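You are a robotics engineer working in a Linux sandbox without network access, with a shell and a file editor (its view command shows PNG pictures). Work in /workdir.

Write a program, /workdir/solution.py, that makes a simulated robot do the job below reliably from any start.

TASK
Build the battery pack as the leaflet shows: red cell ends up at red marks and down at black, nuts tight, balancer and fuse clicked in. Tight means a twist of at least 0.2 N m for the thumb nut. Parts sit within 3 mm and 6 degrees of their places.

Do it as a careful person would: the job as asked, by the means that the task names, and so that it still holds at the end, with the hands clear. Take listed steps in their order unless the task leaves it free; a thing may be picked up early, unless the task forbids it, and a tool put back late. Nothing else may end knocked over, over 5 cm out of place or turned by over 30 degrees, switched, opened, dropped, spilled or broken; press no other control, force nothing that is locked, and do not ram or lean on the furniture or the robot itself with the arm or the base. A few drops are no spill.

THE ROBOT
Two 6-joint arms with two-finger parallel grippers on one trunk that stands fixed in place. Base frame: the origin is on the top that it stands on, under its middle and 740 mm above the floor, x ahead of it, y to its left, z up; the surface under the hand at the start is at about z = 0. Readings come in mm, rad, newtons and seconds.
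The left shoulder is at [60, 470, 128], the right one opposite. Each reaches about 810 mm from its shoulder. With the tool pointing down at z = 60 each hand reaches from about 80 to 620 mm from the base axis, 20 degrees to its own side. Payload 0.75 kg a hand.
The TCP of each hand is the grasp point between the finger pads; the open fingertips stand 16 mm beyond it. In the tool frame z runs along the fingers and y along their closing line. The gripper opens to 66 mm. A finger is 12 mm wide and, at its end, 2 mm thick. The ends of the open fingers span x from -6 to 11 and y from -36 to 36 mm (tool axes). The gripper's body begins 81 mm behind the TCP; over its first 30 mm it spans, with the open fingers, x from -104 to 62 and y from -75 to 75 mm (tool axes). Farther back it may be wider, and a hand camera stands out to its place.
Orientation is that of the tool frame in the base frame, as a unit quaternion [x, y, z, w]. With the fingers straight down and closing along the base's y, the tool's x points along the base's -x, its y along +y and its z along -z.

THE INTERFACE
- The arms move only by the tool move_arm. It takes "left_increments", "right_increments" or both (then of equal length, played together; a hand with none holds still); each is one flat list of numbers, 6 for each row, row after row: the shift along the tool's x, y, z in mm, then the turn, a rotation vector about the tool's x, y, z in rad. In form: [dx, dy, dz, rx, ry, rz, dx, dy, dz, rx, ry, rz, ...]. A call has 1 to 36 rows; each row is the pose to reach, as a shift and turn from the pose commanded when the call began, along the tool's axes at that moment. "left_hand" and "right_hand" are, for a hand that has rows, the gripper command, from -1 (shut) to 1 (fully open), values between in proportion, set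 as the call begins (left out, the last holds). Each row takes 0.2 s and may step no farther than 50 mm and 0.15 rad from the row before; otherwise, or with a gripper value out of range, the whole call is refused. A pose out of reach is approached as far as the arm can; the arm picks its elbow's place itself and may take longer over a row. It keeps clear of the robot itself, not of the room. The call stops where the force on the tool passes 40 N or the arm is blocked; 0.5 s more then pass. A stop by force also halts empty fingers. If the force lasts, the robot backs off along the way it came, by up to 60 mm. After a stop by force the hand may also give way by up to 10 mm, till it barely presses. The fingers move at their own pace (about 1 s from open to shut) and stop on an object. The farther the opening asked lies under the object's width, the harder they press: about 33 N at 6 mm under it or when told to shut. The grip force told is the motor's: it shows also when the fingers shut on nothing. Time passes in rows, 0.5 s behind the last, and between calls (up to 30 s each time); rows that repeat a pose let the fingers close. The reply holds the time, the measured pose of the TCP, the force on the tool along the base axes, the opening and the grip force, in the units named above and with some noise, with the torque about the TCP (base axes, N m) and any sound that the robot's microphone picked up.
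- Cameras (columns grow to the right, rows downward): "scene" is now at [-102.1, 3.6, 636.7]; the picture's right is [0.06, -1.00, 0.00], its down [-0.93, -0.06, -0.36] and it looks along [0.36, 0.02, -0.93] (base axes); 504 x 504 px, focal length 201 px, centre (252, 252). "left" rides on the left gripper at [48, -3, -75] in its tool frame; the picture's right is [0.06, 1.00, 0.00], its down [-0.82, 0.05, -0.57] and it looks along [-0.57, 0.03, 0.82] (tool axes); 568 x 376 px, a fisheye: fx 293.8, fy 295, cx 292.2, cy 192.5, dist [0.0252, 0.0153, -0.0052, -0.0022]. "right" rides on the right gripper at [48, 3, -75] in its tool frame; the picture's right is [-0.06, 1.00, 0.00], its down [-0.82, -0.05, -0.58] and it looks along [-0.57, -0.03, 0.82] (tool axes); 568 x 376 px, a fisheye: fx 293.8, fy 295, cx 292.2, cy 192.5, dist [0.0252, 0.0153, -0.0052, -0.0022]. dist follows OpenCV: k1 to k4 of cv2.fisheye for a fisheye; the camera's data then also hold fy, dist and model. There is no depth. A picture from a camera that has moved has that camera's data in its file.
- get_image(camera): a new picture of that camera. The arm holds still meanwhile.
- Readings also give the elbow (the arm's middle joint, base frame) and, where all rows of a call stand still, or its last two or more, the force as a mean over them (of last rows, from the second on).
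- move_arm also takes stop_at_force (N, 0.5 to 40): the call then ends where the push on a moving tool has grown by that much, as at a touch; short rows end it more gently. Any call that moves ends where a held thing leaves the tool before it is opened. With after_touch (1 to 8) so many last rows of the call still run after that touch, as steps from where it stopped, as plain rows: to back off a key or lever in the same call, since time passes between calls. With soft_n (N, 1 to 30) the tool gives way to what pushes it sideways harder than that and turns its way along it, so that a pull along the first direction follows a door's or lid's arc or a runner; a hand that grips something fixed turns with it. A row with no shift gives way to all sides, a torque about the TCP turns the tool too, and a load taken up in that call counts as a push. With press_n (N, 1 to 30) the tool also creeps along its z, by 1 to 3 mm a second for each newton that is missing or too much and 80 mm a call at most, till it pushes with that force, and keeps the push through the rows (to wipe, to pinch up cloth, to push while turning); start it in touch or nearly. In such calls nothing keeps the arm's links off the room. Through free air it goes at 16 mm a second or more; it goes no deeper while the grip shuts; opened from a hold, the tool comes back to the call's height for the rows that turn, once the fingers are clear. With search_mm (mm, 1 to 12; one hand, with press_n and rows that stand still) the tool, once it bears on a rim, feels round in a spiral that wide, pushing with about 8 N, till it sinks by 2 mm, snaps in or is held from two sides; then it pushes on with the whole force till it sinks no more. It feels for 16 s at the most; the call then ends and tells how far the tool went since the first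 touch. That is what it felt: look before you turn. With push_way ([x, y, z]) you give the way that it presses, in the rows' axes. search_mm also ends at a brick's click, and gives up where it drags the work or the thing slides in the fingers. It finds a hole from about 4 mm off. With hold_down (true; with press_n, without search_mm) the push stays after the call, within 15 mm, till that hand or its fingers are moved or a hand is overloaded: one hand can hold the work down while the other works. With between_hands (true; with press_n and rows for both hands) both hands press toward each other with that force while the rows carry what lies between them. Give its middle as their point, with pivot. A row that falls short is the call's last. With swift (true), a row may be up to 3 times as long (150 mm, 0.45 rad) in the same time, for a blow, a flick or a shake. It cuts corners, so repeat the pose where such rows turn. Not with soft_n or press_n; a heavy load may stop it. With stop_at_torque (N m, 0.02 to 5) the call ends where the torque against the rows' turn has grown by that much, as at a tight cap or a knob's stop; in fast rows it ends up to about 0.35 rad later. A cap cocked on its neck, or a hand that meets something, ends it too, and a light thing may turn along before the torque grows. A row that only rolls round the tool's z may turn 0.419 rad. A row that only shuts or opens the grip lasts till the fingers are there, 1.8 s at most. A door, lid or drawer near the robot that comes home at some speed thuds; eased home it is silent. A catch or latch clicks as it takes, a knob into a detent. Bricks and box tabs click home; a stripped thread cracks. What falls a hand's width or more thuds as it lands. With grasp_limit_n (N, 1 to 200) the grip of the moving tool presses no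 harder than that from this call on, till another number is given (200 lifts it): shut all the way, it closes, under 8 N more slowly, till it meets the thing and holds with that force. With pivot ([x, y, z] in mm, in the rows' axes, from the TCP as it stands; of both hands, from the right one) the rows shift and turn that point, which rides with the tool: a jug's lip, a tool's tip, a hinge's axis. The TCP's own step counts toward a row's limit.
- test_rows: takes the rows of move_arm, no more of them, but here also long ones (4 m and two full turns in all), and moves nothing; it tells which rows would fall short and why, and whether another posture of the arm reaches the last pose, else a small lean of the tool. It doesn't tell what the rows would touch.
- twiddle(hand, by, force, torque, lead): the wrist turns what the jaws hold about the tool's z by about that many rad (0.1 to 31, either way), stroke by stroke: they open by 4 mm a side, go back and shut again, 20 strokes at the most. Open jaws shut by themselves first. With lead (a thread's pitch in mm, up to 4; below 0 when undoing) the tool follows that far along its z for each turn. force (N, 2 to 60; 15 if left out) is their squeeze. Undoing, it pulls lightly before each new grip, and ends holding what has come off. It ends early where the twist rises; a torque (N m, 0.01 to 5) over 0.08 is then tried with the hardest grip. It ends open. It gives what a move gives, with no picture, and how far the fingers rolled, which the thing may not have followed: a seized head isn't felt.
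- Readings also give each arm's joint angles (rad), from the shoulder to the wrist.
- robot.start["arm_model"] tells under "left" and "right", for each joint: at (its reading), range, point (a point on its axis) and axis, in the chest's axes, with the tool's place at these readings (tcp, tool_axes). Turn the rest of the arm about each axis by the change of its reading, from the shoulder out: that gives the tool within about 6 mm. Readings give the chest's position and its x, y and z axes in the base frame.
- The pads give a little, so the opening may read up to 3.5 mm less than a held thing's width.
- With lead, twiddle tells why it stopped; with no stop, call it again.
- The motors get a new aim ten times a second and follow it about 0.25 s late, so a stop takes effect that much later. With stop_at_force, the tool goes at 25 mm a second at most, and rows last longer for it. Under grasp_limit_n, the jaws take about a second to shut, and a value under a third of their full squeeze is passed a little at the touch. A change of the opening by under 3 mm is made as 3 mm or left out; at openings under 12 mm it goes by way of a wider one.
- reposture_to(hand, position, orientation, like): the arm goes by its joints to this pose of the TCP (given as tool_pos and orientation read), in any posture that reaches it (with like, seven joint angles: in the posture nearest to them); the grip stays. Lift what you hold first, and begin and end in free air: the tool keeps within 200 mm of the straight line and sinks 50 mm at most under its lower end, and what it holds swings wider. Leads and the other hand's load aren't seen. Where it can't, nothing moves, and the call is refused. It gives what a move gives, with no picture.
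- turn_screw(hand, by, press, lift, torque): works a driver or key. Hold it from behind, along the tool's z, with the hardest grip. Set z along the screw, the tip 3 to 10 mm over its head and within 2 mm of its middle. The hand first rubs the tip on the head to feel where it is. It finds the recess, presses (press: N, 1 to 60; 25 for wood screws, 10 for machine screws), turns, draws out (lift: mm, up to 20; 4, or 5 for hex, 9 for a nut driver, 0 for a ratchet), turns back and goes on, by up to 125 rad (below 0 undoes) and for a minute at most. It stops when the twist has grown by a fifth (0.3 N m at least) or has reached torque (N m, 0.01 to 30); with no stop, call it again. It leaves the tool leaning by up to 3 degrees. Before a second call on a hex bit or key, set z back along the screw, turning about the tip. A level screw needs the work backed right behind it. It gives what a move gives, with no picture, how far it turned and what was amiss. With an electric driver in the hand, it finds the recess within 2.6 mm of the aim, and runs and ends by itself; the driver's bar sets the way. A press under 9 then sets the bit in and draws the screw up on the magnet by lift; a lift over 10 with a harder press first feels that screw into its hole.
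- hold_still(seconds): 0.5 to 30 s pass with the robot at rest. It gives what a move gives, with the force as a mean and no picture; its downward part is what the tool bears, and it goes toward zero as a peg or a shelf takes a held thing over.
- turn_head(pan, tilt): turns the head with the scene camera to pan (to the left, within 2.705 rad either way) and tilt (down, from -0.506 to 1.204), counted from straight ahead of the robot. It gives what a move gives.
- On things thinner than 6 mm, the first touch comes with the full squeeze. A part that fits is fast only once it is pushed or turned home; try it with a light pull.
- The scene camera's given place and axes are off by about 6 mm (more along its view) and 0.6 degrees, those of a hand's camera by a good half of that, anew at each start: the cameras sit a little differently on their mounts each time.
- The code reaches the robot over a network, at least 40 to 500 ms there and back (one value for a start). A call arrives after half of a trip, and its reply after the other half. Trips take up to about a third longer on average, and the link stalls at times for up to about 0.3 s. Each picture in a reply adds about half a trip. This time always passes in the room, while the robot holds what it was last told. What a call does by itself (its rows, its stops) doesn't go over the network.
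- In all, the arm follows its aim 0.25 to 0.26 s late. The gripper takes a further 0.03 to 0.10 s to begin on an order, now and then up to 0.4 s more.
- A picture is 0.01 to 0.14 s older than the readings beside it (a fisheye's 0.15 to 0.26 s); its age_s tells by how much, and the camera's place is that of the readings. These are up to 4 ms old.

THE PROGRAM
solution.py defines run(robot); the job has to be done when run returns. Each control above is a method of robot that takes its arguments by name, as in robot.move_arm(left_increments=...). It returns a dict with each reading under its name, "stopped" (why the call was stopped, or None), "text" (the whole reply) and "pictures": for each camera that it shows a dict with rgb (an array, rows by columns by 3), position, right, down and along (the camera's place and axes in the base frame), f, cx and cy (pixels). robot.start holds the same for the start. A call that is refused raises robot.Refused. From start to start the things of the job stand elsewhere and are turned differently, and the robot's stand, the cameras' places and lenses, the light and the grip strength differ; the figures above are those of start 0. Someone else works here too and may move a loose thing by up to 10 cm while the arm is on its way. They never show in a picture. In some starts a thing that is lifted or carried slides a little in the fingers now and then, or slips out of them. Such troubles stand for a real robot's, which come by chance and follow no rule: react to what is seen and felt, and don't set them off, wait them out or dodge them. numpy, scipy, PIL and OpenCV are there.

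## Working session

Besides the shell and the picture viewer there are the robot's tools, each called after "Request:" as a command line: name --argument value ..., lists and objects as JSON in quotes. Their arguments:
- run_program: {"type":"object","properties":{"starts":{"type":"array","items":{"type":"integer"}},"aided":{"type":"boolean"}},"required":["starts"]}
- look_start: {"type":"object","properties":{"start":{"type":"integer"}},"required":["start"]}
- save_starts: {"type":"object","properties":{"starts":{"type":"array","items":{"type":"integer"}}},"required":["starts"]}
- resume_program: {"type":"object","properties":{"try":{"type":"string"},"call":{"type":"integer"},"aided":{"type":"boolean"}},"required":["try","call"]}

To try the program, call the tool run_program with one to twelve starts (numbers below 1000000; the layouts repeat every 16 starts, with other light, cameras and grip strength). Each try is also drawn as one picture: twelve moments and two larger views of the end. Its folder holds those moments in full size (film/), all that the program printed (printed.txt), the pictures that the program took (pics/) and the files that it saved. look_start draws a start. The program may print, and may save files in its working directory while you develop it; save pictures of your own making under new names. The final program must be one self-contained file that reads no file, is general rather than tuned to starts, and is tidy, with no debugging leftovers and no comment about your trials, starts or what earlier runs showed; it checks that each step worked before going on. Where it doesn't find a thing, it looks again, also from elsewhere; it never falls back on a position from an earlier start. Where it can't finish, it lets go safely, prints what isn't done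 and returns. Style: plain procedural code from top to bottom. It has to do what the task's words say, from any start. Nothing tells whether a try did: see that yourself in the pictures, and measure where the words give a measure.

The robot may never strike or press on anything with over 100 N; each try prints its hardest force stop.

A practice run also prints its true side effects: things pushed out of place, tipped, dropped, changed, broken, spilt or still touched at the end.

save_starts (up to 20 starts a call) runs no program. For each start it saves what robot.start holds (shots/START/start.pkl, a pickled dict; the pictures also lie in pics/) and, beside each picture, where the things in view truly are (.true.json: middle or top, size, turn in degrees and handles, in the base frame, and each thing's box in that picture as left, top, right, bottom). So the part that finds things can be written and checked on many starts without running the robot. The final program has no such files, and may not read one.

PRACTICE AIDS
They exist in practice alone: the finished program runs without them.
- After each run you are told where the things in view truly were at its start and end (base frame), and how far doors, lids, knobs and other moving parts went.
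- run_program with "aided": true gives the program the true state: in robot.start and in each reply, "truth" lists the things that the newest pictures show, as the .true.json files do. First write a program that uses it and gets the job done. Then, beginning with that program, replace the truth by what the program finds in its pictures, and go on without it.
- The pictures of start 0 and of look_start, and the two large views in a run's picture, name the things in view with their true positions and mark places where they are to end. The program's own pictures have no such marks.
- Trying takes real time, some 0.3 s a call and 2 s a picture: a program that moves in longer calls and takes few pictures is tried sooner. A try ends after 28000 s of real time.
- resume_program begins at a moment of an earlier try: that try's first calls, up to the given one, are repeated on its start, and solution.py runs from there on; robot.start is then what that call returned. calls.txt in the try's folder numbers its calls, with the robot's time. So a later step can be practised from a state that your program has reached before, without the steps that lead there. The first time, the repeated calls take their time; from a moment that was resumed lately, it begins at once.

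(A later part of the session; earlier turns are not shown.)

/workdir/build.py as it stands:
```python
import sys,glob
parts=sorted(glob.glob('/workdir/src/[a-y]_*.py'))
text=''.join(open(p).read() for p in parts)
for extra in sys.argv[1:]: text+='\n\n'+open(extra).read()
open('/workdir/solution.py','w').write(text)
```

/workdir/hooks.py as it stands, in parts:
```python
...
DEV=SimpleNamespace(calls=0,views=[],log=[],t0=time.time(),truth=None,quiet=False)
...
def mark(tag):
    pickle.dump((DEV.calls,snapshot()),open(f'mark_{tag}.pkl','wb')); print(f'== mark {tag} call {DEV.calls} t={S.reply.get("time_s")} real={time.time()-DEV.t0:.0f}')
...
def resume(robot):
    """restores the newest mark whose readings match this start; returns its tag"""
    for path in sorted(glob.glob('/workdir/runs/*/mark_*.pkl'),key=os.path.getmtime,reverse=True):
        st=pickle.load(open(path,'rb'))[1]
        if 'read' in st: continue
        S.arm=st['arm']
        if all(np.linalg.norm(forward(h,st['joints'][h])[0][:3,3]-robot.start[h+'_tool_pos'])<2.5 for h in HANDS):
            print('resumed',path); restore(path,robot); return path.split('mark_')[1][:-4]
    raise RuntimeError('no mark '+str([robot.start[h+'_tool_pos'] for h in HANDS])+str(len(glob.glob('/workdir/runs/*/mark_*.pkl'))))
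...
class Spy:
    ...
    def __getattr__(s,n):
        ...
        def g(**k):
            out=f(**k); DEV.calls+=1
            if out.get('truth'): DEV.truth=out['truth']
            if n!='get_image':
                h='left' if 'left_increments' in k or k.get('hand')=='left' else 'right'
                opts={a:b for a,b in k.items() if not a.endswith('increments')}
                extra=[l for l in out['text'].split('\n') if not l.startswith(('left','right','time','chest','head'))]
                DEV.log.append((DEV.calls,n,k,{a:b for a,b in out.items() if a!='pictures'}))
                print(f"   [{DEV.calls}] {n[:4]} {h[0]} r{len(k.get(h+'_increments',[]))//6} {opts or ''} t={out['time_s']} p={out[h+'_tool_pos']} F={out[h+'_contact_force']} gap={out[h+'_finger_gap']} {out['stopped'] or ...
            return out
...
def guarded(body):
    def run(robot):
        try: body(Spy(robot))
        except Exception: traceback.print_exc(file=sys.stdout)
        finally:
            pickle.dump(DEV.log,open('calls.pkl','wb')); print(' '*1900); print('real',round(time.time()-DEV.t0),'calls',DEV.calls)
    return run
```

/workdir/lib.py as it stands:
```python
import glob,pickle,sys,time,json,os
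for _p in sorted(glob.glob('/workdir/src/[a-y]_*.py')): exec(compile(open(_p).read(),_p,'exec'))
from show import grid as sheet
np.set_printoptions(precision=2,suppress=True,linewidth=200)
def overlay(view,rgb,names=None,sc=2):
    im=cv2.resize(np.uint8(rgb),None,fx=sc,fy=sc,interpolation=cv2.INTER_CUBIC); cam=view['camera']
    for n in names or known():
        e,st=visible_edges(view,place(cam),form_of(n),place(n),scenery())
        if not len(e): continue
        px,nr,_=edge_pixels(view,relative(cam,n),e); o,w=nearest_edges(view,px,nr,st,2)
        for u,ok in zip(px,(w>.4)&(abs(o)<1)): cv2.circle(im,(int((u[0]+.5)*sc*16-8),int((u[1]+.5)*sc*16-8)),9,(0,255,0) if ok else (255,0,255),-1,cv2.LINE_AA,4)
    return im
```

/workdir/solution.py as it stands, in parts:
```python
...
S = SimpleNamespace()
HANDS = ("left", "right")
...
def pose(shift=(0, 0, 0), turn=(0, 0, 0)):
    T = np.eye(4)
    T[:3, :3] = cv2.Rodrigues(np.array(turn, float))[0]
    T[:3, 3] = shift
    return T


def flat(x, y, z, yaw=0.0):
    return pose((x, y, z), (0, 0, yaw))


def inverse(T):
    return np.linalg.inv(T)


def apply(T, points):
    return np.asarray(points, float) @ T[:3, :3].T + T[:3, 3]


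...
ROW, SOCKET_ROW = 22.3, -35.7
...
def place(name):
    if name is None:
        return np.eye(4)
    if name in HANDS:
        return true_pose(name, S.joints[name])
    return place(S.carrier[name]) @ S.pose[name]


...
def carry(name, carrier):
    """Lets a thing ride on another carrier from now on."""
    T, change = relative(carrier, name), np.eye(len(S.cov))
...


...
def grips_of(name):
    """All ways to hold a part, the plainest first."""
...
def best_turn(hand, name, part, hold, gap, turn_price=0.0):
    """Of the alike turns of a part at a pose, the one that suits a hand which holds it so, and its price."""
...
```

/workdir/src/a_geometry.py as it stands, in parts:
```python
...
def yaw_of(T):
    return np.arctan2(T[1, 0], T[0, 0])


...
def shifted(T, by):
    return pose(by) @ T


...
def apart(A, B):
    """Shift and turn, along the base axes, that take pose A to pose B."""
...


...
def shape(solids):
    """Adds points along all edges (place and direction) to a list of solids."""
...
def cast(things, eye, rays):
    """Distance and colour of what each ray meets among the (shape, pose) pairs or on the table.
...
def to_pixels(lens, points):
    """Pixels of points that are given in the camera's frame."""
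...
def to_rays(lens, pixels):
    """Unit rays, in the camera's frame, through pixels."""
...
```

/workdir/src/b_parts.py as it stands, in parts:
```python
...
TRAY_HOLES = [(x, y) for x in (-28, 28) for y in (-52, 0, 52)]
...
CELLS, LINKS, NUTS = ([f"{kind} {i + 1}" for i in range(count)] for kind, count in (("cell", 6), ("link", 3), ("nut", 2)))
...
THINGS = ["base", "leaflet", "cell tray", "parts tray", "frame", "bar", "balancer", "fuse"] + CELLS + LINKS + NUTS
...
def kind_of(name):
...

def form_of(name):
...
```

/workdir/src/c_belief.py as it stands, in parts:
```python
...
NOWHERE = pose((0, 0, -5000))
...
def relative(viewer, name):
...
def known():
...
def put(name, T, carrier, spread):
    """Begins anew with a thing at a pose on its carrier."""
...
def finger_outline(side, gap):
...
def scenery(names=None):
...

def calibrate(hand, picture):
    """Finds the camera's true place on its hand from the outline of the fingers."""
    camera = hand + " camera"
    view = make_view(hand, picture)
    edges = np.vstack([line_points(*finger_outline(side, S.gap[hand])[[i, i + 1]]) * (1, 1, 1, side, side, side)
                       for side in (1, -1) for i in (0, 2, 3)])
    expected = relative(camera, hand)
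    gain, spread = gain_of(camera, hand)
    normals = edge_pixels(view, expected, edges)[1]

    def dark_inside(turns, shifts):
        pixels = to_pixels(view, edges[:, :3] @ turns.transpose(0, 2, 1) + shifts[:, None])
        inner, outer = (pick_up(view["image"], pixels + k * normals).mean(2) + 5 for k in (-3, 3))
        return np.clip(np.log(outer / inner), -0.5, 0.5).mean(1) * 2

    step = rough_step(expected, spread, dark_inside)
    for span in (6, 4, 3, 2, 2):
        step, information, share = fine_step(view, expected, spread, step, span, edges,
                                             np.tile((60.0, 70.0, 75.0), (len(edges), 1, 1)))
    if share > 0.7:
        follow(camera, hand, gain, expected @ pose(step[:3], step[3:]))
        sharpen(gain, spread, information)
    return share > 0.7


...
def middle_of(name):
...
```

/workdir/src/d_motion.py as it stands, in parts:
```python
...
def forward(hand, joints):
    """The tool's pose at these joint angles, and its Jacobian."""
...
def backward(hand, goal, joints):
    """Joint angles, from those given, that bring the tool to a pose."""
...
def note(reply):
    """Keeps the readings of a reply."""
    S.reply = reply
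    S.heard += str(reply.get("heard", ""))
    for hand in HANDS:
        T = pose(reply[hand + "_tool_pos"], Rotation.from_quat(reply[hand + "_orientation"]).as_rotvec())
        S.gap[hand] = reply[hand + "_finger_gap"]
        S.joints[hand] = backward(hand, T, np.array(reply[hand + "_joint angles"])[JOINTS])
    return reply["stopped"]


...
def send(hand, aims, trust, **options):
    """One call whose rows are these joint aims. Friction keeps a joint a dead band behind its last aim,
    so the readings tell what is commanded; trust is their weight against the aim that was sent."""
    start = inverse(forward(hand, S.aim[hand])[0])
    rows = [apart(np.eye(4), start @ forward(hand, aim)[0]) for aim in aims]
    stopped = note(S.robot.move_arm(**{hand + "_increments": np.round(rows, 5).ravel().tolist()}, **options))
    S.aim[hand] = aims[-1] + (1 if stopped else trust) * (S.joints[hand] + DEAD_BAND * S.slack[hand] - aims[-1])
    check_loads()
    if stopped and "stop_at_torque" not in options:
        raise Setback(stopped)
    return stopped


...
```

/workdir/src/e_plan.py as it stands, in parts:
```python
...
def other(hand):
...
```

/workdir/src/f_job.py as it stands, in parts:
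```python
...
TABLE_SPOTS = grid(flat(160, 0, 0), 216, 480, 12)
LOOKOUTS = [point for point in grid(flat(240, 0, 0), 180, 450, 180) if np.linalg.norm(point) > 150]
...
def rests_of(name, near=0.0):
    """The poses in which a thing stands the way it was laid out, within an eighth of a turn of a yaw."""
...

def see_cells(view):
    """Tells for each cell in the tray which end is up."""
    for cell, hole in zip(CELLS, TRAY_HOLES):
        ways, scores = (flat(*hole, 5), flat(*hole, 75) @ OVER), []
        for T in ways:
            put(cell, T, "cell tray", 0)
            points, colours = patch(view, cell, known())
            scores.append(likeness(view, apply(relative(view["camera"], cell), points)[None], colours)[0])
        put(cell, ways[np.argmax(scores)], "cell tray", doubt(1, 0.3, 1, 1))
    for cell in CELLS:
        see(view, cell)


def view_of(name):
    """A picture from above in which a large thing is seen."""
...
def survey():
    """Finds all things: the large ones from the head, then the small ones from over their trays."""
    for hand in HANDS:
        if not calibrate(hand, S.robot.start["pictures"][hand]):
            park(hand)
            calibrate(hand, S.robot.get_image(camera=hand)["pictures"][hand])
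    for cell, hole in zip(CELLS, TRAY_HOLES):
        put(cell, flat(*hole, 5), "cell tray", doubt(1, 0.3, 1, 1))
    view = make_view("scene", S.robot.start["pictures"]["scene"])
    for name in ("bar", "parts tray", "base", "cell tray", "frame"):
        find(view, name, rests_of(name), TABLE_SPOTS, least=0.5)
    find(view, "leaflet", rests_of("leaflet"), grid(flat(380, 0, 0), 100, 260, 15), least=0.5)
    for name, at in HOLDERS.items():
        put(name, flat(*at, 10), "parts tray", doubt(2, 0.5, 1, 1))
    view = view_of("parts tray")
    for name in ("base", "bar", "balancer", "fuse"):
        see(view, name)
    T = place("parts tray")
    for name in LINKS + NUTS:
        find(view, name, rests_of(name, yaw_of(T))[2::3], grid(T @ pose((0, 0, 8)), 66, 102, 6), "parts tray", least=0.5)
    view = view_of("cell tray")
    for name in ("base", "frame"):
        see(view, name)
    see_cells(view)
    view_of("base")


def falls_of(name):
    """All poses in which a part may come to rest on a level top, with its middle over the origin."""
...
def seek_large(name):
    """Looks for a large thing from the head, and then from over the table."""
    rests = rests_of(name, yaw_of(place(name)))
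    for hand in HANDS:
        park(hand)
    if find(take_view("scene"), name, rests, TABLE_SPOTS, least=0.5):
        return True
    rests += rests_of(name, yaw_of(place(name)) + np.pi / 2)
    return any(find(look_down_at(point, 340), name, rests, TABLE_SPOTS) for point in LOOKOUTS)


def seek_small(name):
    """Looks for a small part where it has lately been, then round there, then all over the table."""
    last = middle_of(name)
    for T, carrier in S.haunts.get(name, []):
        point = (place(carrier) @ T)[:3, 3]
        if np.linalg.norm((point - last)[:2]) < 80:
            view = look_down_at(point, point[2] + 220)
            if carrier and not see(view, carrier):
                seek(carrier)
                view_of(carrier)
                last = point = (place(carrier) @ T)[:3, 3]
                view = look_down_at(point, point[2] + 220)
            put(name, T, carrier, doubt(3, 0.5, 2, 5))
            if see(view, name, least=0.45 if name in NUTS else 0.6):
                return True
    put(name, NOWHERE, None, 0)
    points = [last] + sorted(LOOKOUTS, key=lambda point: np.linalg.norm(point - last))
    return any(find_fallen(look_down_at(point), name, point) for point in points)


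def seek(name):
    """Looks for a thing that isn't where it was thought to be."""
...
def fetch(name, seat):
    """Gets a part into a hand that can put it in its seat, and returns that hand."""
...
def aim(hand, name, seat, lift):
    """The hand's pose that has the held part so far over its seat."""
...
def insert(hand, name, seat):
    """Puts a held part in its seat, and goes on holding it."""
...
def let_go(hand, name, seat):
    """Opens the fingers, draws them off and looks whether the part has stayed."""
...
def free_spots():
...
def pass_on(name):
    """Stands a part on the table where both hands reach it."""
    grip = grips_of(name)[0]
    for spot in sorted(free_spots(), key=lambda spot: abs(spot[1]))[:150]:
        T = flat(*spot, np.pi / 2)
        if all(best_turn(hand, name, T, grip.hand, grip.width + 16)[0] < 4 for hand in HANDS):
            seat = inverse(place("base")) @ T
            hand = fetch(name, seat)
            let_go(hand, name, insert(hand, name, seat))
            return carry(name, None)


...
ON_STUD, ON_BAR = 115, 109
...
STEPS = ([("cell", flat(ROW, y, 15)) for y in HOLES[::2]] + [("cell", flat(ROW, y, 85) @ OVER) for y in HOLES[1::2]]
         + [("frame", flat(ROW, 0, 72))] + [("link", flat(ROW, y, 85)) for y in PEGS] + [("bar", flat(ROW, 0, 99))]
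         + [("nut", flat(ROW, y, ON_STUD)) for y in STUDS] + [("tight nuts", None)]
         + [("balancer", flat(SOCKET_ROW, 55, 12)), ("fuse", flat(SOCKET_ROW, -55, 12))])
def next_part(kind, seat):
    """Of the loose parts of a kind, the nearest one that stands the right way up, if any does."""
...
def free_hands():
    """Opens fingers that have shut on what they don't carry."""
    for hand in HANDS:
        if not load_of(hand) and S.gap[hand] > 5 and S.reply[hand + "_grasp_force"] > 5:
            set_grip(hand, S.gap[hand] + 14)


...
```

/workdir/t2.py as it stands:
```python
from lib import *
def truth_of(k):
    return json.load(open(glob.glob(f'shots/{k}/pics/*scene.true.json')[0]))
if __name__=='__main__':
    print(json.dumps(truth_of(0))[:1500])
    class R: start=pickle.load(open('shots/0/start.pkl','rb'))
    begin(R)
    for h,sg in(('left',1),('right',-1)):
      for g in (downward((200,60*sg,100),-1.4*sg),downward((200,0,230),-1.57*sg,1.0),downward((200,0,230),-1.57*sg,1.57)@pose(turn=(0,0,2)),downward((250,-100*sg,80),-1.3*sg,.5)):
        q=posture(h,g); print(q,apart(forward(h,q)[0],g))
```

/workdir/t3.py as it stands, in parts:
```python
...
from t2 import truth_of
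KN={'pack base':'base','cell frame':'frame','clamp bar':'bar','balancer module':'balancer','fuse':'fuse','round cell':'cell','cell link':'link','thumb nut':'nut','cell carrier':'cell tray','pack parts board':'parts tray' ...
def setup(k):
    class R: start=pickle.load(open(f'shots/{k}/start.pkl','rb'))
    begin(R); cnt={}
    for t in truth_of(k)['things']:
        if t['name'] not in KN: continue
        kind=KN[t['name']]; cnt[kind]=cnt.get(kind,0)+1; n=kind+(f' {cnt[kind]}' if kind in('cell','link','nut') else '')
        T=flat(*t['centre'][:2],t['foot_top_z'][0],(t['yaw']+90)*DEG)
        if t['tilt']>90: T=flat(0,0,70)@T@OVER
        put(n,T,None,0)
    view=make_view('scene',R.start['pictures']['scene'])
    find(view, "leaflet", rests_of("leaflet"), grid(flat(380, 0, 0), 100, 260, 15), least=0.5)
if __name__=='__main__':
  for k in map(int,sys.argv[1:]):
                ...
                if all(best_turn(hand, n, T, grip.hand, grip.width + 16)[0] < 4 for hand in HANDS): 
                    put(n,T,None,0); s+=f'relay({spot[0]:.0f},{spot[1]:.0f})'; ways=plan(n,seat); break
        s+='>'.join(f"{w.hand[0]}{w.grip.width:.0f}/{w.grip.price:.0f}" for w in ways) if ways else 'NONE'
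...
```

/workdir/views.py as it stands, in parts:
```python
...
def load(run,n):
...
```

```bash
cd /workdir && python3 - <<'E'
def sub(p,a,b):
    s=open(p).read(); assert s.count(a)==1,(p,a); open(p,'w').write(s.replace(a,b))
sub('src/f_job.py','''    """Stands a part on the table where both hands reach it."""
    grip = grips_of(name)[0]
    for spot in sorted(free_spots(), key=lambda spot: abs(spot[1]))[:150]:
        T = flat(*spot, np.pi / 2)
        if all(best_turn(hand, name, T, grip.hand, grip.width + 16)[0] < 4 for hand in HANDS):
            seat = inverse(place("base")) @ T
            hand = fetch(name, seat)
            let_go(hand, name, insert(hand, name, seat))
            return carry(name, None)
''','''    """Stands a part where both hands reach it: on the bar if that is on, or else on the table."""
    grip = grips_of(name)[0]
    on_bar = [apply(place("base"), (ROW, y, ON_BAR)) for y in range(-60, 61, 20) if "bar" in S.built]
    for spot in sorted([*on_bar, *free_spots()], key=lambda spot: abs(spot[1]) - 2 * spot[2])[:150]:
        T = flat(*spot, np.pi / 2)
        if all(best_turn(hand, name, T, grip.hand, grip.width + 16)[0] < 4 for hand in HANDS):
            seat = inverse(place("base")) @ T
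            hand = fetch(name, seat)
            return let_go(hand, name, insert(hand, name, seat))
''')
sub('t3.py','''            for spot in sorted(free_spots(), key=lambda spot: abs(spot[1]))[:150]:
''','''            on_bar = [apply(place("base"), (ROW, y, ON_BAR)) for y in range(-60, 61, 20) if "bar" in S.built]
            for spot in sorted([*on_bar, *free_spots()], key=lambda spot: abs(spot[1]) - 2 * spot[2])[:150]:
''')
sub('t3.py',"{spot[1]:.0f})","{spot[1]:.0f},{spot[2]:.0f})")
E
export OMP_NUM_THREADS=1; (python3 t3.py 0 1 2 3 4 5 6 7 > /tmp/a.txt 2>&1 &) ; python3 t3.py 8 9 10 11 12 13 14 15 >/tmp/b.txt 2>&1; sleep 10; cat /tmp/a.txt /tmp/b.txt | sed 's/.*bar:/bar:/'
cat > dev1.py <<'E'
def tell(kinds):
    out=[]
    for t in DEV.truth or []:
        if t.get('name') in kinds: out.append(f"{t['name'].split()[-1]} {t['centre']} {t['foot_top_z']} {t['yaw']} {t['tilt']}")
    if out: print('  TRUE','; '.join(out).replace('.0',''))
_do_step=do_step
def do_step(kind,seat):
    DEV.step=getattr(DEV,'step',-1)+1
    print('---',DEV.step,kind); _do_step(kind,seat); mark(DEV.step)
    if kind in('nut','tight nuts','balancer','fuse'): tell(('thumb nut','pack base','clamp bar','balancer module','fuse'))
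_turn_nut=turn_nut
def turn_nut(hand,nut,angle,pace,twist):
    if pace<0.1: tell(('thumb nut','pack base'))
    r=_turn_nut(hand,nut,angle,pace,twist)
    print(f"TURN {nut} lim {twist:.2f} stop {r} twist {S.reply[hand+'_wrist_torque'][2]-np.mean(S.friction[hand] or [0]):.2f} count {S.pose[nut][2,3]:.2f}"); return r
_seen_height=seen_height
def seen_height(view,nut):
    h=_seen_height(view,nut); print(f'HEIGHT {h} {S.pose[nut][2,3]:.1f}'); return h
_find=find
def find(view,name,*a,**k):
    t=time.time(); r=_find(view,name,*a,**k); print(f"   <{view['n']}> FIND {name} {r} {place(name)[:3,3]} ({time.time()-t:.1f}s)"); return r
_run=run
def body(robot):
    if robot.start['time_s']==0: return _run(robot)
    global begin,survey,STEPS
    DEV.step=int(resume(robot)); begin=lambda r:None; survey=lambda:None; STEPS=STEPS[DEV.step+1:]
    _run(robot)
run=guarded(body)
E
python3 build.py hooks.py dev1.py; python3 -m pyflakes solution.py 2>/dev/null | head
```

```text
bar:r32/1 nut:relay(229,6,109)l26/0 nut:r26/0 bal:r14/1 fus:r12/0 10.6
bar:r32/1 nut:relay(222,38,109)l26/0 nut:r26/0 bal:l14/2 fus:r29/0 11.1
bar:r32/1 nut:relay(229,-4,109)l26/0 nut:r26/0 bal:r14/2 fus:r12/0 10.8
bar:r32/1 nut:relay(187,45,109)l26/0 nut:r26/0 bal:r14/4 fus:r12/0 11.4
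bar:r32/0 nut:relay(193,-7,109)l26/0 nut:r26/0 bal:r14/1 fus:r12/0 10.2
bar:r32/0 nut:relay(227,-1,109)l26/0 nut:r26/0 bal:r14/0 fus:r12/0 11.2
bar:r32/1 nut:relay(222,34,109)l26/0 nut:r26/0 bal:r14/2 fus:r12/0 12.1
bar:r32/1 nut:relay(245,-6,109)l26/0 nut:r26/0 bal:r14/1 fus:r12/0 11.1
bar:r32/0 nut:relay(243,6,109)l26/0 nut:r26/0 bal:r44/0 fus:r12/0 9.7
bar:r32/0 nut:relay(237,-9,109)l26/0 nut:r26/0 bal:r44/1 fus:r29/0 9.4
bar:r32/1 nut:relay(236,-9,109)l26/0 nut:r26/0 bal:r14/1 fus:r12/0 11.3
bar:r32/0 nut:relay(200,-1,109)l26/0 nut:r26/0 bal:r44/0 fus:r12/0 9.4
bar:r32/0 nut:relay(210,9,109)l26/0 nut:r26/0 bal:r44/0 fus:r12/0 9.4
bar:r32/1 nut:relay(226,4,109)l26/0 nut:r26/0 bal:r14/2 fus:r12/0 11.6
bar:r32/0 nut:relay(222,-5,109)l26/0 nut:r26/0 bal:r44/0 fus:r12/0 13.0
bar:r32/0 nut:relay(210,-0,109)l26/0 nut:r26/0 bal:r44/0 fus:r29/0 10.5
```

```bash
cd /workdir && cat > mock.py <<'E'
"""kinematic stand-in for the robot: python3 mock.py layout [first_step] [event ...]"""
import sys,os,pickle,copy,time,types,numpy as np,cv2
os.chdir('/workdir')
import t3 as W
from scipy.spatial.transform import Rotation
k=int(sys.argv[1]); first=int(sys.argv[2]); EVENTS=sys.argv[3:]
W.setup(k); WS=W.S; rng=np.random.default_rng(k)
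for h in W.HANDS: WS.pose[h]=rng.normal(size=6)*np.array([.3,.4,.5,1.5,1.5,1.5])*W.DEG
for n in W.CELLS: W.carry(n,'cell tray')
for n in W.LINKS+W.NUTS+['balancer','fuse']: W.carry(n,'parts tray')
class Refused(Exception): pass
class Robot:
    Refused=Refused
    def __init__(s):
        s.s0=pickle.load(open(f'shots/{k}/start.pkl','rb')); s.aim=dict(WS.joints); s.t=0; s.held={}; s.rays={}; s.tq={h:0 for h in W.HANDS}; s.z={}
        s.start=dict(s.s0); s.start['pictures']={c:s.render(c) for c in('scene','left','right')}
    def render(s,c):
        p=dict(s.s0['pictures'][c]); T=W.place(c+' camera'); H,Wd=p['rgb'].shape[:2]
        if c not in s.rays: s.rays[c]=W.to_rays(p,np.stack(np.meshgrid(np.arange(Wd),np.arange(H)),-1).reshape(-1,2))
        col=W.cast(W.scenery(),T[:3,3],s.rays[c]@T[:3,:3].T)[1][:,0].reshape(H,Wd,3)
        im=np.ascontiguousarray(np.clip(col,0,255).astype(np.uint8))
        if c!='scene':
            for side in(1,-1):
                px=W.to_pixels(p,W.apply(W.inverse(WS.pose[c+' camera']),W.finger_outline(side,WS.gap[c])))
                cv2.fillPoly(im,[np.int32(np.r_[px,[[side*2000,2000],[side*2000,px[0,1]]]]*16)],(35,35,35),cv2.LINE_AA,4)
        p['rgb']=cv2.GaussianBlur(im,(0,0),.7); return p
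    def reply(s,stopped=None,**more):
        r=dict(stopped=stopped,time_s=round(s.t,1),text='',**more)
        for h in W.HANDS:
            T=W.forward(h,WS.joints[h])[0]; j=np.zeros(7); j[W.JOINTS]=WS.joints[h]
            r.update({h+'_tool_pos':T[:3,3].round(1).tolist(),h+'_orientation':Rotation.from_matrix(T[:3,:3]).as_quat().tolist(),h+'_finger_gap':round(WS.gap[h],1),h+'_joint angles':j.tolist(),
               h+'_contact_force':[0,0,0],h+'_wrist_torque':[0,0,s.tq[h]],h+'_grasp_force':30.*(h in s.held)})
        return r
    def get_image(s,camera): s.t+=1; return s.reply(pictures={camera:s.render(camera)})
    def release(s,h):
        n=s.held.pop(h,None)
        if n and WS.carrier[n]==h:
            if n in s.held.values(): return W.carry(n,W.other(h))
            W.carry(n,'base')
            for kind,seat in W.STEPS:
                if kind==W.kind_of(n) and np.linalg.norm((WS.pose[n]-seat)[:3,3])<5: WS.pose[n][:3,3]=seat[:3,3]
    def grip(s,h,gap):
        if gap>WS.gap[h]+1: s.release(h); WS.gap[h]=gap; return
        if h in s.held: return
        T=W.place(h); best=None
        for n in W.THINGS[4:]:
            ds=[min(W.cast([(W.form_of(n),W.place(n))],W.apply(T,(x,-sg*WS.gap[h]/2,z)),sg*T[None,:3,1])[0][0] for x in(-2,0,2,6) for z in(7,9,10.5,12,13.5,15.5)) for sg in(1,-1)]
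            if sum(ds)<WS.gap[h]-gap: best=n,ds
        if not best: WS.gap[h]=gap; return
        n,ds=best; WS.gap[h]-=sum(ds)+.8; s.held[h]=n
        if n not in s.z: W.carry(n,h); WS.pose[n][1,3]-=(ds[0]-ds[1])/2
    def move_arm(s,**kw):
        h='left' if 'left_increments' in kw else 'right'; rows=np.array(kw[h+'_increments']).reshape(-1,6); more={}; stopped=None
        if len(rows)>36: raise Refused('rows')
        if h+'_hand' in kw: s.grip(h,(kw[h+'_hand']+1)*33)
        T0=W.forward(h,s.aim[h])[0]; last=np.eye(4); n=s.held.get(h); s.tq[h]=.12; tw=0
        for r in rows:
            M=W.pose(r[:3],r[3:]); d=W.apart(np.eye(4),W.inverse(last)@M); last=M
            if np.linalg.norm(d[:3])>50 or np.linalg.norm(d[3:])>(.419 if np.linalg.norm(d[3:5])<.01 else .15): raise Refused(f'step {d}')
            s.aim[h]=W.backward(h,T0@M,s.aim[h]); s.t+=.2
            WS.joints[h]=np.clip(WS.joints[h],s.aim[h]-W.DEAD_BAND,s.aim[h]+W.DEAD_BAND)
            if n in W.NUTS and n not in s.z and abs(d[5])>.2 and np.linalg.norm(d[:3])<1: s.z[n]=115; W.put(n,W.flat(W.ROW,108*np.sign(W.relative('base',n)[1,3]),115),'base',0)
            if n in s.z:
                s.z[n]-=d[5]/6.283; WS.pose[n][2,3]=s.z[n]; tw=max(0,(108.8-s.z[n])*1.6); s.tq[h]=.12+tw
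                if tw>kw.get('stop_at_torque',9): stopped='torque'; break
            if n in W.HOLDERS and np.linalg.norm(W.relative('base',n)[:3,3]-(W.SOCKET_ROW,55 if n=='balancer' else -55,10))<4 and 'snap'+n not in s.z: more['heard']='snap'; s.z['snap'+n]=1
            for e in list(EVENTS):
                what,name,*a=e.split(':'); name=name.replace('_',' ')
                if what=='drop' and n and W.kind_of(n)==name and W.place(n)[2,3]>50:
                    EVENTS.remove(e); s.held.pop(h); WS.gap[h]=0; rest=W.falls_of(n); rest=rest[int(a[3])%len(rest)]
                    W.put(n,W.shifted(rest,np.r_[W.place(n)[:2,3]+(float(a[0]),float(a[1])),float(a[2])]),None,0); print('EVENT',e,W.place(n)[:3,3]); n=None
                    stopped=f'stopped in row 1 ({h} hand): the held thing left the tool'; s.aim[h]=WS.joints[h]
                if what=='move' and s.t>float(a[3]) and np.linalg.norm(W.place(h)[:3,3]-W.place(name)[:3,3])<200:
                    EVENTS.remove(e); W.carry(name,None); WS.pose[name]=W.shifted(WS.pose[name],(float(a[0]),float(a[1]),float(a[2]))); print('EVENT',e)
            if stopped: break
        s.t+=.8; return s.reply(stopped,**more)
steps=[]
for kind,seat in W.STEPS[:first]:
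    if seat is not None:
        n=W.next_part(kind,seat); seat=W.flat(*seat[:2,3],109) if kind=='nut' else seat; W.put(n,seat,'base',0); WS.built[n]=seat; steps.append((n,seat))
robot=Robot()
for n,_ in steps:
    if n in W.NUTS: robot.z[n]=109.3
import glob
G={'__name__':'sol'}
exec(compile(''.join(open(p).read() for p in sorted(glob.glob('src/[a-y]_*.py')))+open('hooks.py').read()+open('dev1.py').read(),'mocksol','exec'),G)
os.makedirs(f'/tmp/mock{os.getpid()}',exist_ok=True); os.chdir(f'/tmp/mock{os.getpid()}')
if first:
    def survey():
        for h in W.HANDS: G['calibrate'](h,robot.start['pictures'][h])
        for n in W.known(): G['put'](n,WS.pose[n].copy(),WS.carrier[n],G['doubt'](1,.5,.3,.3))
        G['S'].built=dict(steps)
    G['survey']=survey
G['STEPS']=G['STEPS'][first:int(os.environ.get('LAST',99))]
G['run'](robot)
print({n:W.relative('base',n)[:3,3].round(0).tolist() for n in W.THINGS[4:]})
E
export OMP_NUM_THREADS=1; (timeout 560 python3 mock.py 1 0 > /tmp/m1.txt 2>&1 &); timeout 560 python3 mock.py 2 11 > /tmp/m2.txt 2>&1; grep -vE '^   (\[|<)' /tmp/m2.txt | cut -c1-300 | grep -v '^ *$' | tail -70;  grep -vE '^   (\[|<)' /tmp/m1.txt | cut -c1-300 | tail -30
```

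```text
TURN nut 1 lim 0.15 stop False twist 0.00 count 109.40
== mark 0 call 81 t=146.0 real=57
--- 1 nut
TURN nut 2 lim 0.45 stop False twist 0.12 count 114.58
HEIGHT 116.25 114.6
TURN nut 2 lim 0.15 stop False twist 0.00 count 113.69
HEIGHT 115.25 113.7
TURN nut 2 lim 0.15 stop False twist 0.00 count 112.81
HEIGHT 114.25 112.8
TURN nut 2 lim 0.15 stop False twist 0.00 count 111.92
HEIGHT 113.5 111.9
TURN nut 2 lim 0.15 stop False twist 0.00 count 111.04
HEIGHT 112.5 111.0
TURN nut 2 lim 0.15 stop False twist 0.00 count 110.15
HEIGHT 111.75 110.2
TURN nut 2 lim 0.15 stop False twist 0.00 count 109.40
== mark 1 call 139 t=256.0 real=87
--- 2 tight nuts
HEIGHT 111.0 109.4
TURN nut 1 lim 0.36 stop False twist 0.00 count 109.34
TURN nut 1 lim 0.36 stop False twist 0.00 count 109.29
TURN nut 1 lim 0.36 stop False twist 0.00 count 109.23
TURN nut 1 lim 0.36 stop False twist 0.00 count 109.18
TURN nut 1 lim 0.36 stop False twist 0.00 count 109.12
TURN nut 1 lim 0.36 stop False twist 0.00 count 109.07
TURN nut 1 lim 0.36 stop False twist 0.00 count 109.01
HEIGHT 110.5 109.0
TURN nut 1 lim 0.36 stop False twist 0.00 count 109.00
TURN nut 1 lim 0.36 stop False twist 0.00 count 109.00
TURN nut 1 lim 0.36 stop False twist 0.00 count 109.00
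TURN nut 1 lim 0.36 stop False twist 0.02 count 109.00
TURN nut 1 lim 0.36 stop False twist 0.11 count 109.00
HEIGHT 110.5 109.0
TURN nut 1 lim 0.34 stop False twist 0.20 count 109.00
HEIGHT 110.5 109.0
TURN nut 1 lim 0.33 stop False twist 0.29 count 109.00
HEIGHT 110.25 109.0
TURN nut 1 lim 0.32 stop True twist 0.32 count 109.00
HEIGHT 110.25 109.0
TURN nut 1 lim 0.30 stop True twist 0.34 count 109.00
HEIGHT 110.75 109.4
TURN nut 2 lim 0.36 stop False twist 0.00 count 109.34
TURN nut 2 lim 0.36 stop False twist 0.00 count 109.29
TURN nut 2 lim 0.36 stop False twist 0.00 count 109.23
TURN nut 2 lim 0.36 stop False twist 0.00 count 109.18
TURN nut 2 lim 0.36 stop False twist 0.00 count 109.12
TURN nut 2 lim 0.36 stop False twist 0.00 count 109.07
TURN nut 2 lim 0.36 stop False twist 0.00 count 109.01
HEIGHT 110.5 109.0
TURN nut 2 lim 0.36 stop False twist 0.00 count 109.00
TURN nut 2 lim 0.36 stop False twist 0.00 count 109.00
TURN nut 2 lim 0.36 stop False twist 0.00 count 109.00
TURN nut 2 lim 0.36 stop False twist 0.02 count 109.00
TURN nut 2 lim 0.36 stop False twist 0.11 count 109.00
HEIGHT 110.0 109.0
TURN nut 2 lim 0.34 stop False twist 0.20 count 109.00
HEIGHT 110.25 109.0
TURN nut 2 lim 0.33 stop False twist 0.29 count 109.00
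HEIGHT 110.25 109.0
TURN nut 2 lim 0.32 stop True twist 0.32 count 109.00
HEIGHT 110.0 109.0
TURN nut 2 lim 0.30 stop True twist 0.34 count 109.00
== mark 2 call 237 t=408.0 real=135
--- 3 balancer
== mark 3 call 258 t=443.4 real=155
--- 4 fuse
== mark 4 call 279 t=477.4 real=176
The pack is built.
real 179 calls 283
{'frame': [22.0, -0.0, 72.0], 'bar': [22.0, -0.0, 99.0], 'balancer': [-36.0, 55.0, 12.0], 'fuse': [-36.0, -55.0, 12.0], 'cell 1': [22.0, -45.0, 15.0], 'cell 2': [22.0, -15.0, 85.0], 'cell 3': [22.0, 75.0, 15.0], 'cell 4': [22.0, 45.0, 85.0], 'cell 5': [22.0, 15.0, 15.0], 'cell 6': [22.0, -75.0, 85.0
```

```bash
cd /workdir && grep -ho 'stopped in row [0-9]* ([a-z]* hand): [^;]*' runs/0*/printed.txt | sed -E 's/row [0-9]+ \([a-z]+/row/' | cut -c1-110 | sort | uniq -c; sleep 120; grep -vE '^   (\[|<)' /tmp/m1.txt | cut -c1-300 | grep -vE 'TURN|HEIGHT|^ *$' | tail -40
```

```text
      3 stopped in row hand): it sank and bears again, or is held from two sides
      8 stopped in row hand): the force on the tool changed by as much as was asked
     21 stopped in row hand): the held thing left the tool
Setback: the parts tray can't be made out
Setback: the parts tray can't be made out
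```

```bash
cd /workdir && cut -c1-200 /tmp/m1.txt | head -30; pgrep -fa mock; grep -h 'stopped' runs/018*/printed.txt | cut -c1-400 | head -3
```

```text
   [1] move l r13  t=3.4 p=[230.0, 380.1, 200.0] F=[0, 0, 0] gap=66.1  
   [3] move r r20  t=9.2 p=[230.0, -379.7, 200.0] F=[0, 0, 0] gap=66.1  
   <4> bar: 1.00  step [ 0.4 -2.5 -8.4  0.2  0.  -0.2] (0.0s)
   <4> FIND bar True [  -4.3 -177.9   -0. ] (2.3s)
   <4> FIND parts tray False [    0.     0. -5000.] (3.0s)
   <4> base: 0.86  step [-0.8 -2.1  2.9  0.2  0.1  0.3] (0.3s)
   <4> FIND base True [218.2 101.5   0. ] (4.0s)
   <4> FIND cell tray False [    0.     0. -5000.] (4.0s)
   <4> frame: 0.99  step [ 0.2  0.2 -0.5 -0.1 -0.1 -0.1] (0.1s)
   <4> FIND frame True [ 82.9 233.5   0. ] (2.2s)
   <4> leaflet: 1.00  step [-1.7 -0.  -4.2  0.5  0.5  0. ] (0.1s)
   <4> FIND leaflet True [395.2 104.8  -0.2] (0.7s)
   <5> FIND parts tray False [    0.     0. -5000.] (3.7s)
   [6] move r r16 {'right_hand': 1.0} t=15.2 p=[83.9, -452.6, 255.6] F=[0, 0, 0] gap=66.0  
   <7> FIND parts tray False [    0.     0. -5000.] (5.8s)
   [8] move r r12 {'right_hand': 1.0} t=19.4 p=[264.0, -452.5, 255.5] F=[0, 0, 0] gap=66.0  
   <9> FIND parts tray False [    0.     0. -5000.] (4.0s)
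   [10] move r r13 {'right_hand': 1.0} t=23.8 p=[443.9, -452.6, 255.6] F=[0, 0, 0] gap=66.0  
   <11> FIND parts tray False [    0.     0. -5000.] (2.5s)
   [12] move r r29 {'right_hand': 1.0} t=31.4 p=[83.9, -272.8, 255.2] F=[0, 0, 0] gap=66.0  
   <13> right offsets [0. 0. 0. 0. 0. 0.]
   <13> parts tray: 0.62  step [ 29.9   6.    2.1   0.2  -0.9 -21.2] (0.1s)
   <13> FIND parts tray True [ -67.3 -259.    -0. ] (5.3s)
   [14] move r r36 {'right_hand': 1.0} t=40.4 p=[-19.4, -279.6, 241.5] F=[0, 0, 0] gap=66.0  
   [15] move r r18 {'right_hand': 1.0} t=44.8 p=[-65.1, -282.7, 235.2] F=[0, 0, 0] gap=66.0  
   <16> right offsets [-0.  -0.  -0.  -0.8  0.5 -0.3]
   <16> parts tray: 0.14 NOT SEEN step [ 0.  0.  0. -0.  0.  0.] (0.5s)
   [17] move r r36  t=53.8 p=[151.4, -351.6, 209.3] F=[0, 0, 0] gap=66.0  
   [18] move r r15  t=57.6 p=[230.1, -376.7, 199.9] F=[0, 0, 0] gap=66.0  
   <19> FIND parts tray False [ -67.3 -259.    -0. ] (3.6s)
5679 timeout 560 python3 mock.py 1 0
   [303] twid r r0 {'hand': 'right', 'by': 6.3, 'force': 15, 'torque': 0.3, 'lead': 1.0} t=716.9 p=[198.9, -3.6, 133.2] F=[0.8, 2.2, 1.3] gap=40.1 it turns too hard, or the strokes slip, at about 0.22 N m fingers rolled: 2.845 strokes: 5 stopped: it turns too hard, or the strokes slip, at about 0.22 N m
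stopped: it turns too hard, or the strokes slip, at about 0.22 N m
```

```bash
cd /workdir && pkill -f mock.py; python3 - <<'E'
def sub(p,a,b):
    s=open(p).read(); assert s.count(a)==1,(p,a); open(p,'w').write(s.replace(a,b))
sub('t3.py','''    find(view, "leaflet"''','''    keep={n:S.pose[n] for n in THINGS[4:]}
    for n in ('parts tray','cell tray'):
        if n not in known():
            for m in keep: S.pose[m]=NOWHERE
            if n=='cell tray':
                for cell, hole in zip(CELLS, TRAY_HOLES): put(cell, flat(*hole, 5), "cell tray", 0)
            find(view,n,rests_of(n),TABLE_SPOTS,least=.5)
            for m in keep: put(m,keep[m],None,0)
            T=place(n); yaw=yaw_of(T)
            if n=='cell tray': S.pose[n]=flat(*np.mean([keep[c][:2,3] for c in CELLS],0),0,yaw)
            else: yaw=yaw_of(keep['fuse']); S.pose[n]=flat(*keep['fuse'][:2,3],0,yaw)@flat(-42,-12,0)
    find(view, "leaflet"''')
sub('src/f_job.py','''rests, TABLE_SPOTS) for point in LOOKOUTS)''','''rests, TABLE_SPOTS, least=0.75) for point in LOOKOUTS)''')
E
python3 build.py hooks.py dev1.py; export OMP_NUM_THREADS=1; nohup python3 -u mock.py 1 0 > /tmp/m1.txt 2>&1 &
sleep 100; cut -c1-200 /tmp/m1.txt | grep -vE '^   \[' | head -50
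```

```text
   <4> bar: 1.00  step [ 0.4 -2.8 -8.3  0.2  0.  -0. ] (0.0s)
   <4> FIND bar True [  -1.3 -181.    -0. ] (2.5s)
   <4> parts tray: 0.94  step [-0.8 -1.   1.4 -0.2 -0.2  1. ] (0.1s)
   <4> FIND parts tray True [ 204.8 -219.3    0. ] (2.5s)
   <4> base: 0.85  step [-0.6 -0.5  0.6 -0.   0.1  0.1] (0.3s)
   <4> FIND base True [220.3 101.6  -0. ] (5.6s)
   <4> cell tray: 0.98  step [ 1.9  0.7 -0.7 -0.  -0.1 -1. ] (0.1s)
   <4> FIND cell tray True [264.4 354.   -0. ] (2.8s)
   <4> frame: 0.99  step [ 0.3  0.1  0.1 -0.  -0.   0.1] (0.1s)
   <4> FIND frame True [ 85.2 233.5   0.1] (2.3s)
   <4> leaflet: 1.00  step [-1.3  0.3 -2.   0.1  0.3 -0. ] (0.2s)
   <4> FIND leaflet True [391.8 109.   -0.3] (0.8s)
   <6> right offsets [0. 0. 0. 0. 0. 0.]
   <6> parts tray: 0.90  step [ 3.8 -1.4  1.5  0.4 -0.3  1. ] (0.5s)
   <6> base: 0.71  step [ 0.3  0.5 -0.7 -0.1 -0.2 -0.1] (0.2s)
   <6> bar: out of sight
   <6> balancer: 0.99  step [-3.2  2.3 -0.   0.6  0.6 -0.3] (0.4s)
   <6> fuse: 0.93  step [-2.   1.4 -0.  -0.1 -0.3 -0.2] (0.4s)
   <6> link 1: 0.95  step [ 0.   0.   0.  -0.  -0.1 -0.9] (0.1s)
   <6> FIND link 1 True [ 148.  -163.     8.1] (0.6s)
   <6> link 2: 0.99  step [ 0.2  0.2  0.  -0.  -0.   1. ] (0.1s)
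   <6> FIND link 2 True [ 169.9 -230.5    8.1] (0.6s)
   <6> link 3: 1.00  step [-0.1 -0.3 -0.   0.  -0.1  0.6] (0.1s)
   <6> FIND link 3 True [ 192.8 -298.5    8.2] (0.6s)
   <6> nut 1: 0.91  step [-0.   0.2  0.1  0.   0.  -0.2] (0.1s)
   <6> FIND nut 1 True [ 269.7 -245.4    8.3] (0.6s)
   <6> nut 2: 1.00  step [ 0.1  0.4 -0.1  0.1 -0.   0. ] (0.1s)
   <6> FIND nut 2 True [ 250.9 -298.6    8.1] (0.7s)
   <8> left offsets [0. 0. 0. 0. 0. 0.]
   <8> cell tray: 0.89  step [  8.9 -17.4   1.5  -2.4  -1.2  -0.4] (0.7s)
   <8> base: 0.87  step [ 0.5  0.4  0.2 -0.1  0.   0. ] (0.4s)
   <8> frame: 1.00  step [-0.1  0.4 -0.2 -0.  -0.  -0.1] (0.0s)
   <8> cell 1: 0.99  step [-3.1 -0.9 -0.1  0.  -0.6 -0. ] (0.1s)
   <8> cell 2: 0.99  step [-2.9 -0.6 -0.1  0.  -0.4  0. ] (0.1s)
   <8> cell 3: 0.94  step [-2.6  0.2  0.1  0.3 -0.1 -0. ] (0.1s)
   <8> cell 4: 0.97  step [-3.2  0.7 -0.1 -0.6 -0.   0. ] (0.1s)
   <8> cell 5: 0.99  step [-1.2 -0.7 -0.1  0.6 -1.7  0. ] (0.1s)
   <8> cell 6: 1.00  step [-1.3 -0.1 -0.   0.9 -1.3  0. ] (0.1s)
   <10> left offsets [ 0.   0.3  0.5 -1.9  1.3  0.6]
   <10> base: 0.99  step [-0.4  1.1  0.4  0.1  0.2 -0.1] (1.2s)
--- 0 cell
   <13> left offsets [ 0.1  0.3  0.4 -2.   1.1  0.7]
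   <13> cell tray: 0.95  step [ 0.7  0.7 -0.8 -0.1  0.2  0. ] (0.6s)
   <13> cell 1: 1.00  step [-0.3  0.2 -0.2  0.2 -0.1 -0. ] (0.1s)
   <15> left offsets [ 0.2  0.3  0.2 -1.9  1.4  0.7]
   <15> cell tray: 0.96  step [-0.   0.1  0.1 -0.   0.1  0. ] (0.2s)
   <15> cell 1: 0.99  step [-0.4 -0.3  0.1 -0.3  0.3  0. ] (0.1s)
   <21> left offsets [ 0.2  0.4  0.2 -1.9  1.3  0.7]
   <21> base: 0.98  step [ 0.8 -0.   0.1 -0.  -0.   0. ] (1.1s)
   <21> cell 1: 0.97  step [ 0.2  0.2  0.1 -0.   0.1  0. ] (0.7s)
```

```bash
cd /workdir && python3 - <<'E'
def sub(p,a,b):
    s=open(p).read(); assert s.count(a)==1,(p,a); open(p,'w').write(s.replace(a,b))
sub('src/f_job.py','''    see_cells(view)
    view_of("base")
''','''    see_cells(view)
    for name in THINGS:
        if name not in known() + ["leaflet"]:
            seek(name)
    view_of("base")
''')
sub('src/f_job.py','''    last = middle_of(name)
''','''    last = middle_of(name if name in known() else "parts tray")
''')
E
python3 build.py hooks.py dev1.py; export OMP_NUM_THREADS=1; sleep 200; grep -vE '^   (\[|<)' /tmp/m1.txt | cut -c1-300 | grep -vE 'TURN|HEIGHT|^ *$' | tail -40
```

```text
--- 0 cell
== mark 0 call 31 t=60.4 real=55
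--- 1 cell
== mark 1 call 51 t=93.0 real=78
--- 2 cell
== mark 2 call 71 t=125.2 real=101
--- 3 cell
== mark 3 call 91 t=157.2 real=123
--- 4 cell
== mark 4 call 111 t=191.2 real=143
--- 5 cell
== mark 5 call 145 t=266.0 real=188
--- 6 frame
== mark 6 call 173 t=314.8 real=215
--- 7 link
== mark 7 call 193 t=350.2 real=236
--- 8 link
== mark 8 call 214 t=392.6 real=259
--- 9 link
== mark 9 call 234 t=427.0 real=279
--- 10 bar
```

```bash
cd /workdir && cat > mq.sh <<'E'
export OMP_NUM_THREADS=1
LAST=1 nice -n 19 python3 -u mock.py 3 0 drop:cell:-110:-20:0:5 > /tmp/q1.txt 2>&1
LAST=10 nice -n 19 python3 -u mock.py 4 7 drop:link:20:10:8:25 drop:link:-120:40:0:47 move:parts_tray:60:-70:0:230 > /tmp/q2.txt 2>&1
nice -n 19 python3 -u mock.py 5 14 drop:balancer:-30:10:8:45 drop:fuse:-20:-30:8:50 > /tmp/q3.txt 2>&1
LAST=8 nice -n 19 python3 -u mock.py 6 6 move:frame:-40:70:0:0 move:base:30:-60:0:40 > /tmp/q4.txt 2>&1
LAST=12 nice -n 19 python3 -u mock.py 7 11 drop:nut:10:20:8:1 > /tmp/q5.txt 2>&1
E
nohup bash mq.sh >/dev/null 2>&1 &
```

```text
(no output)
```

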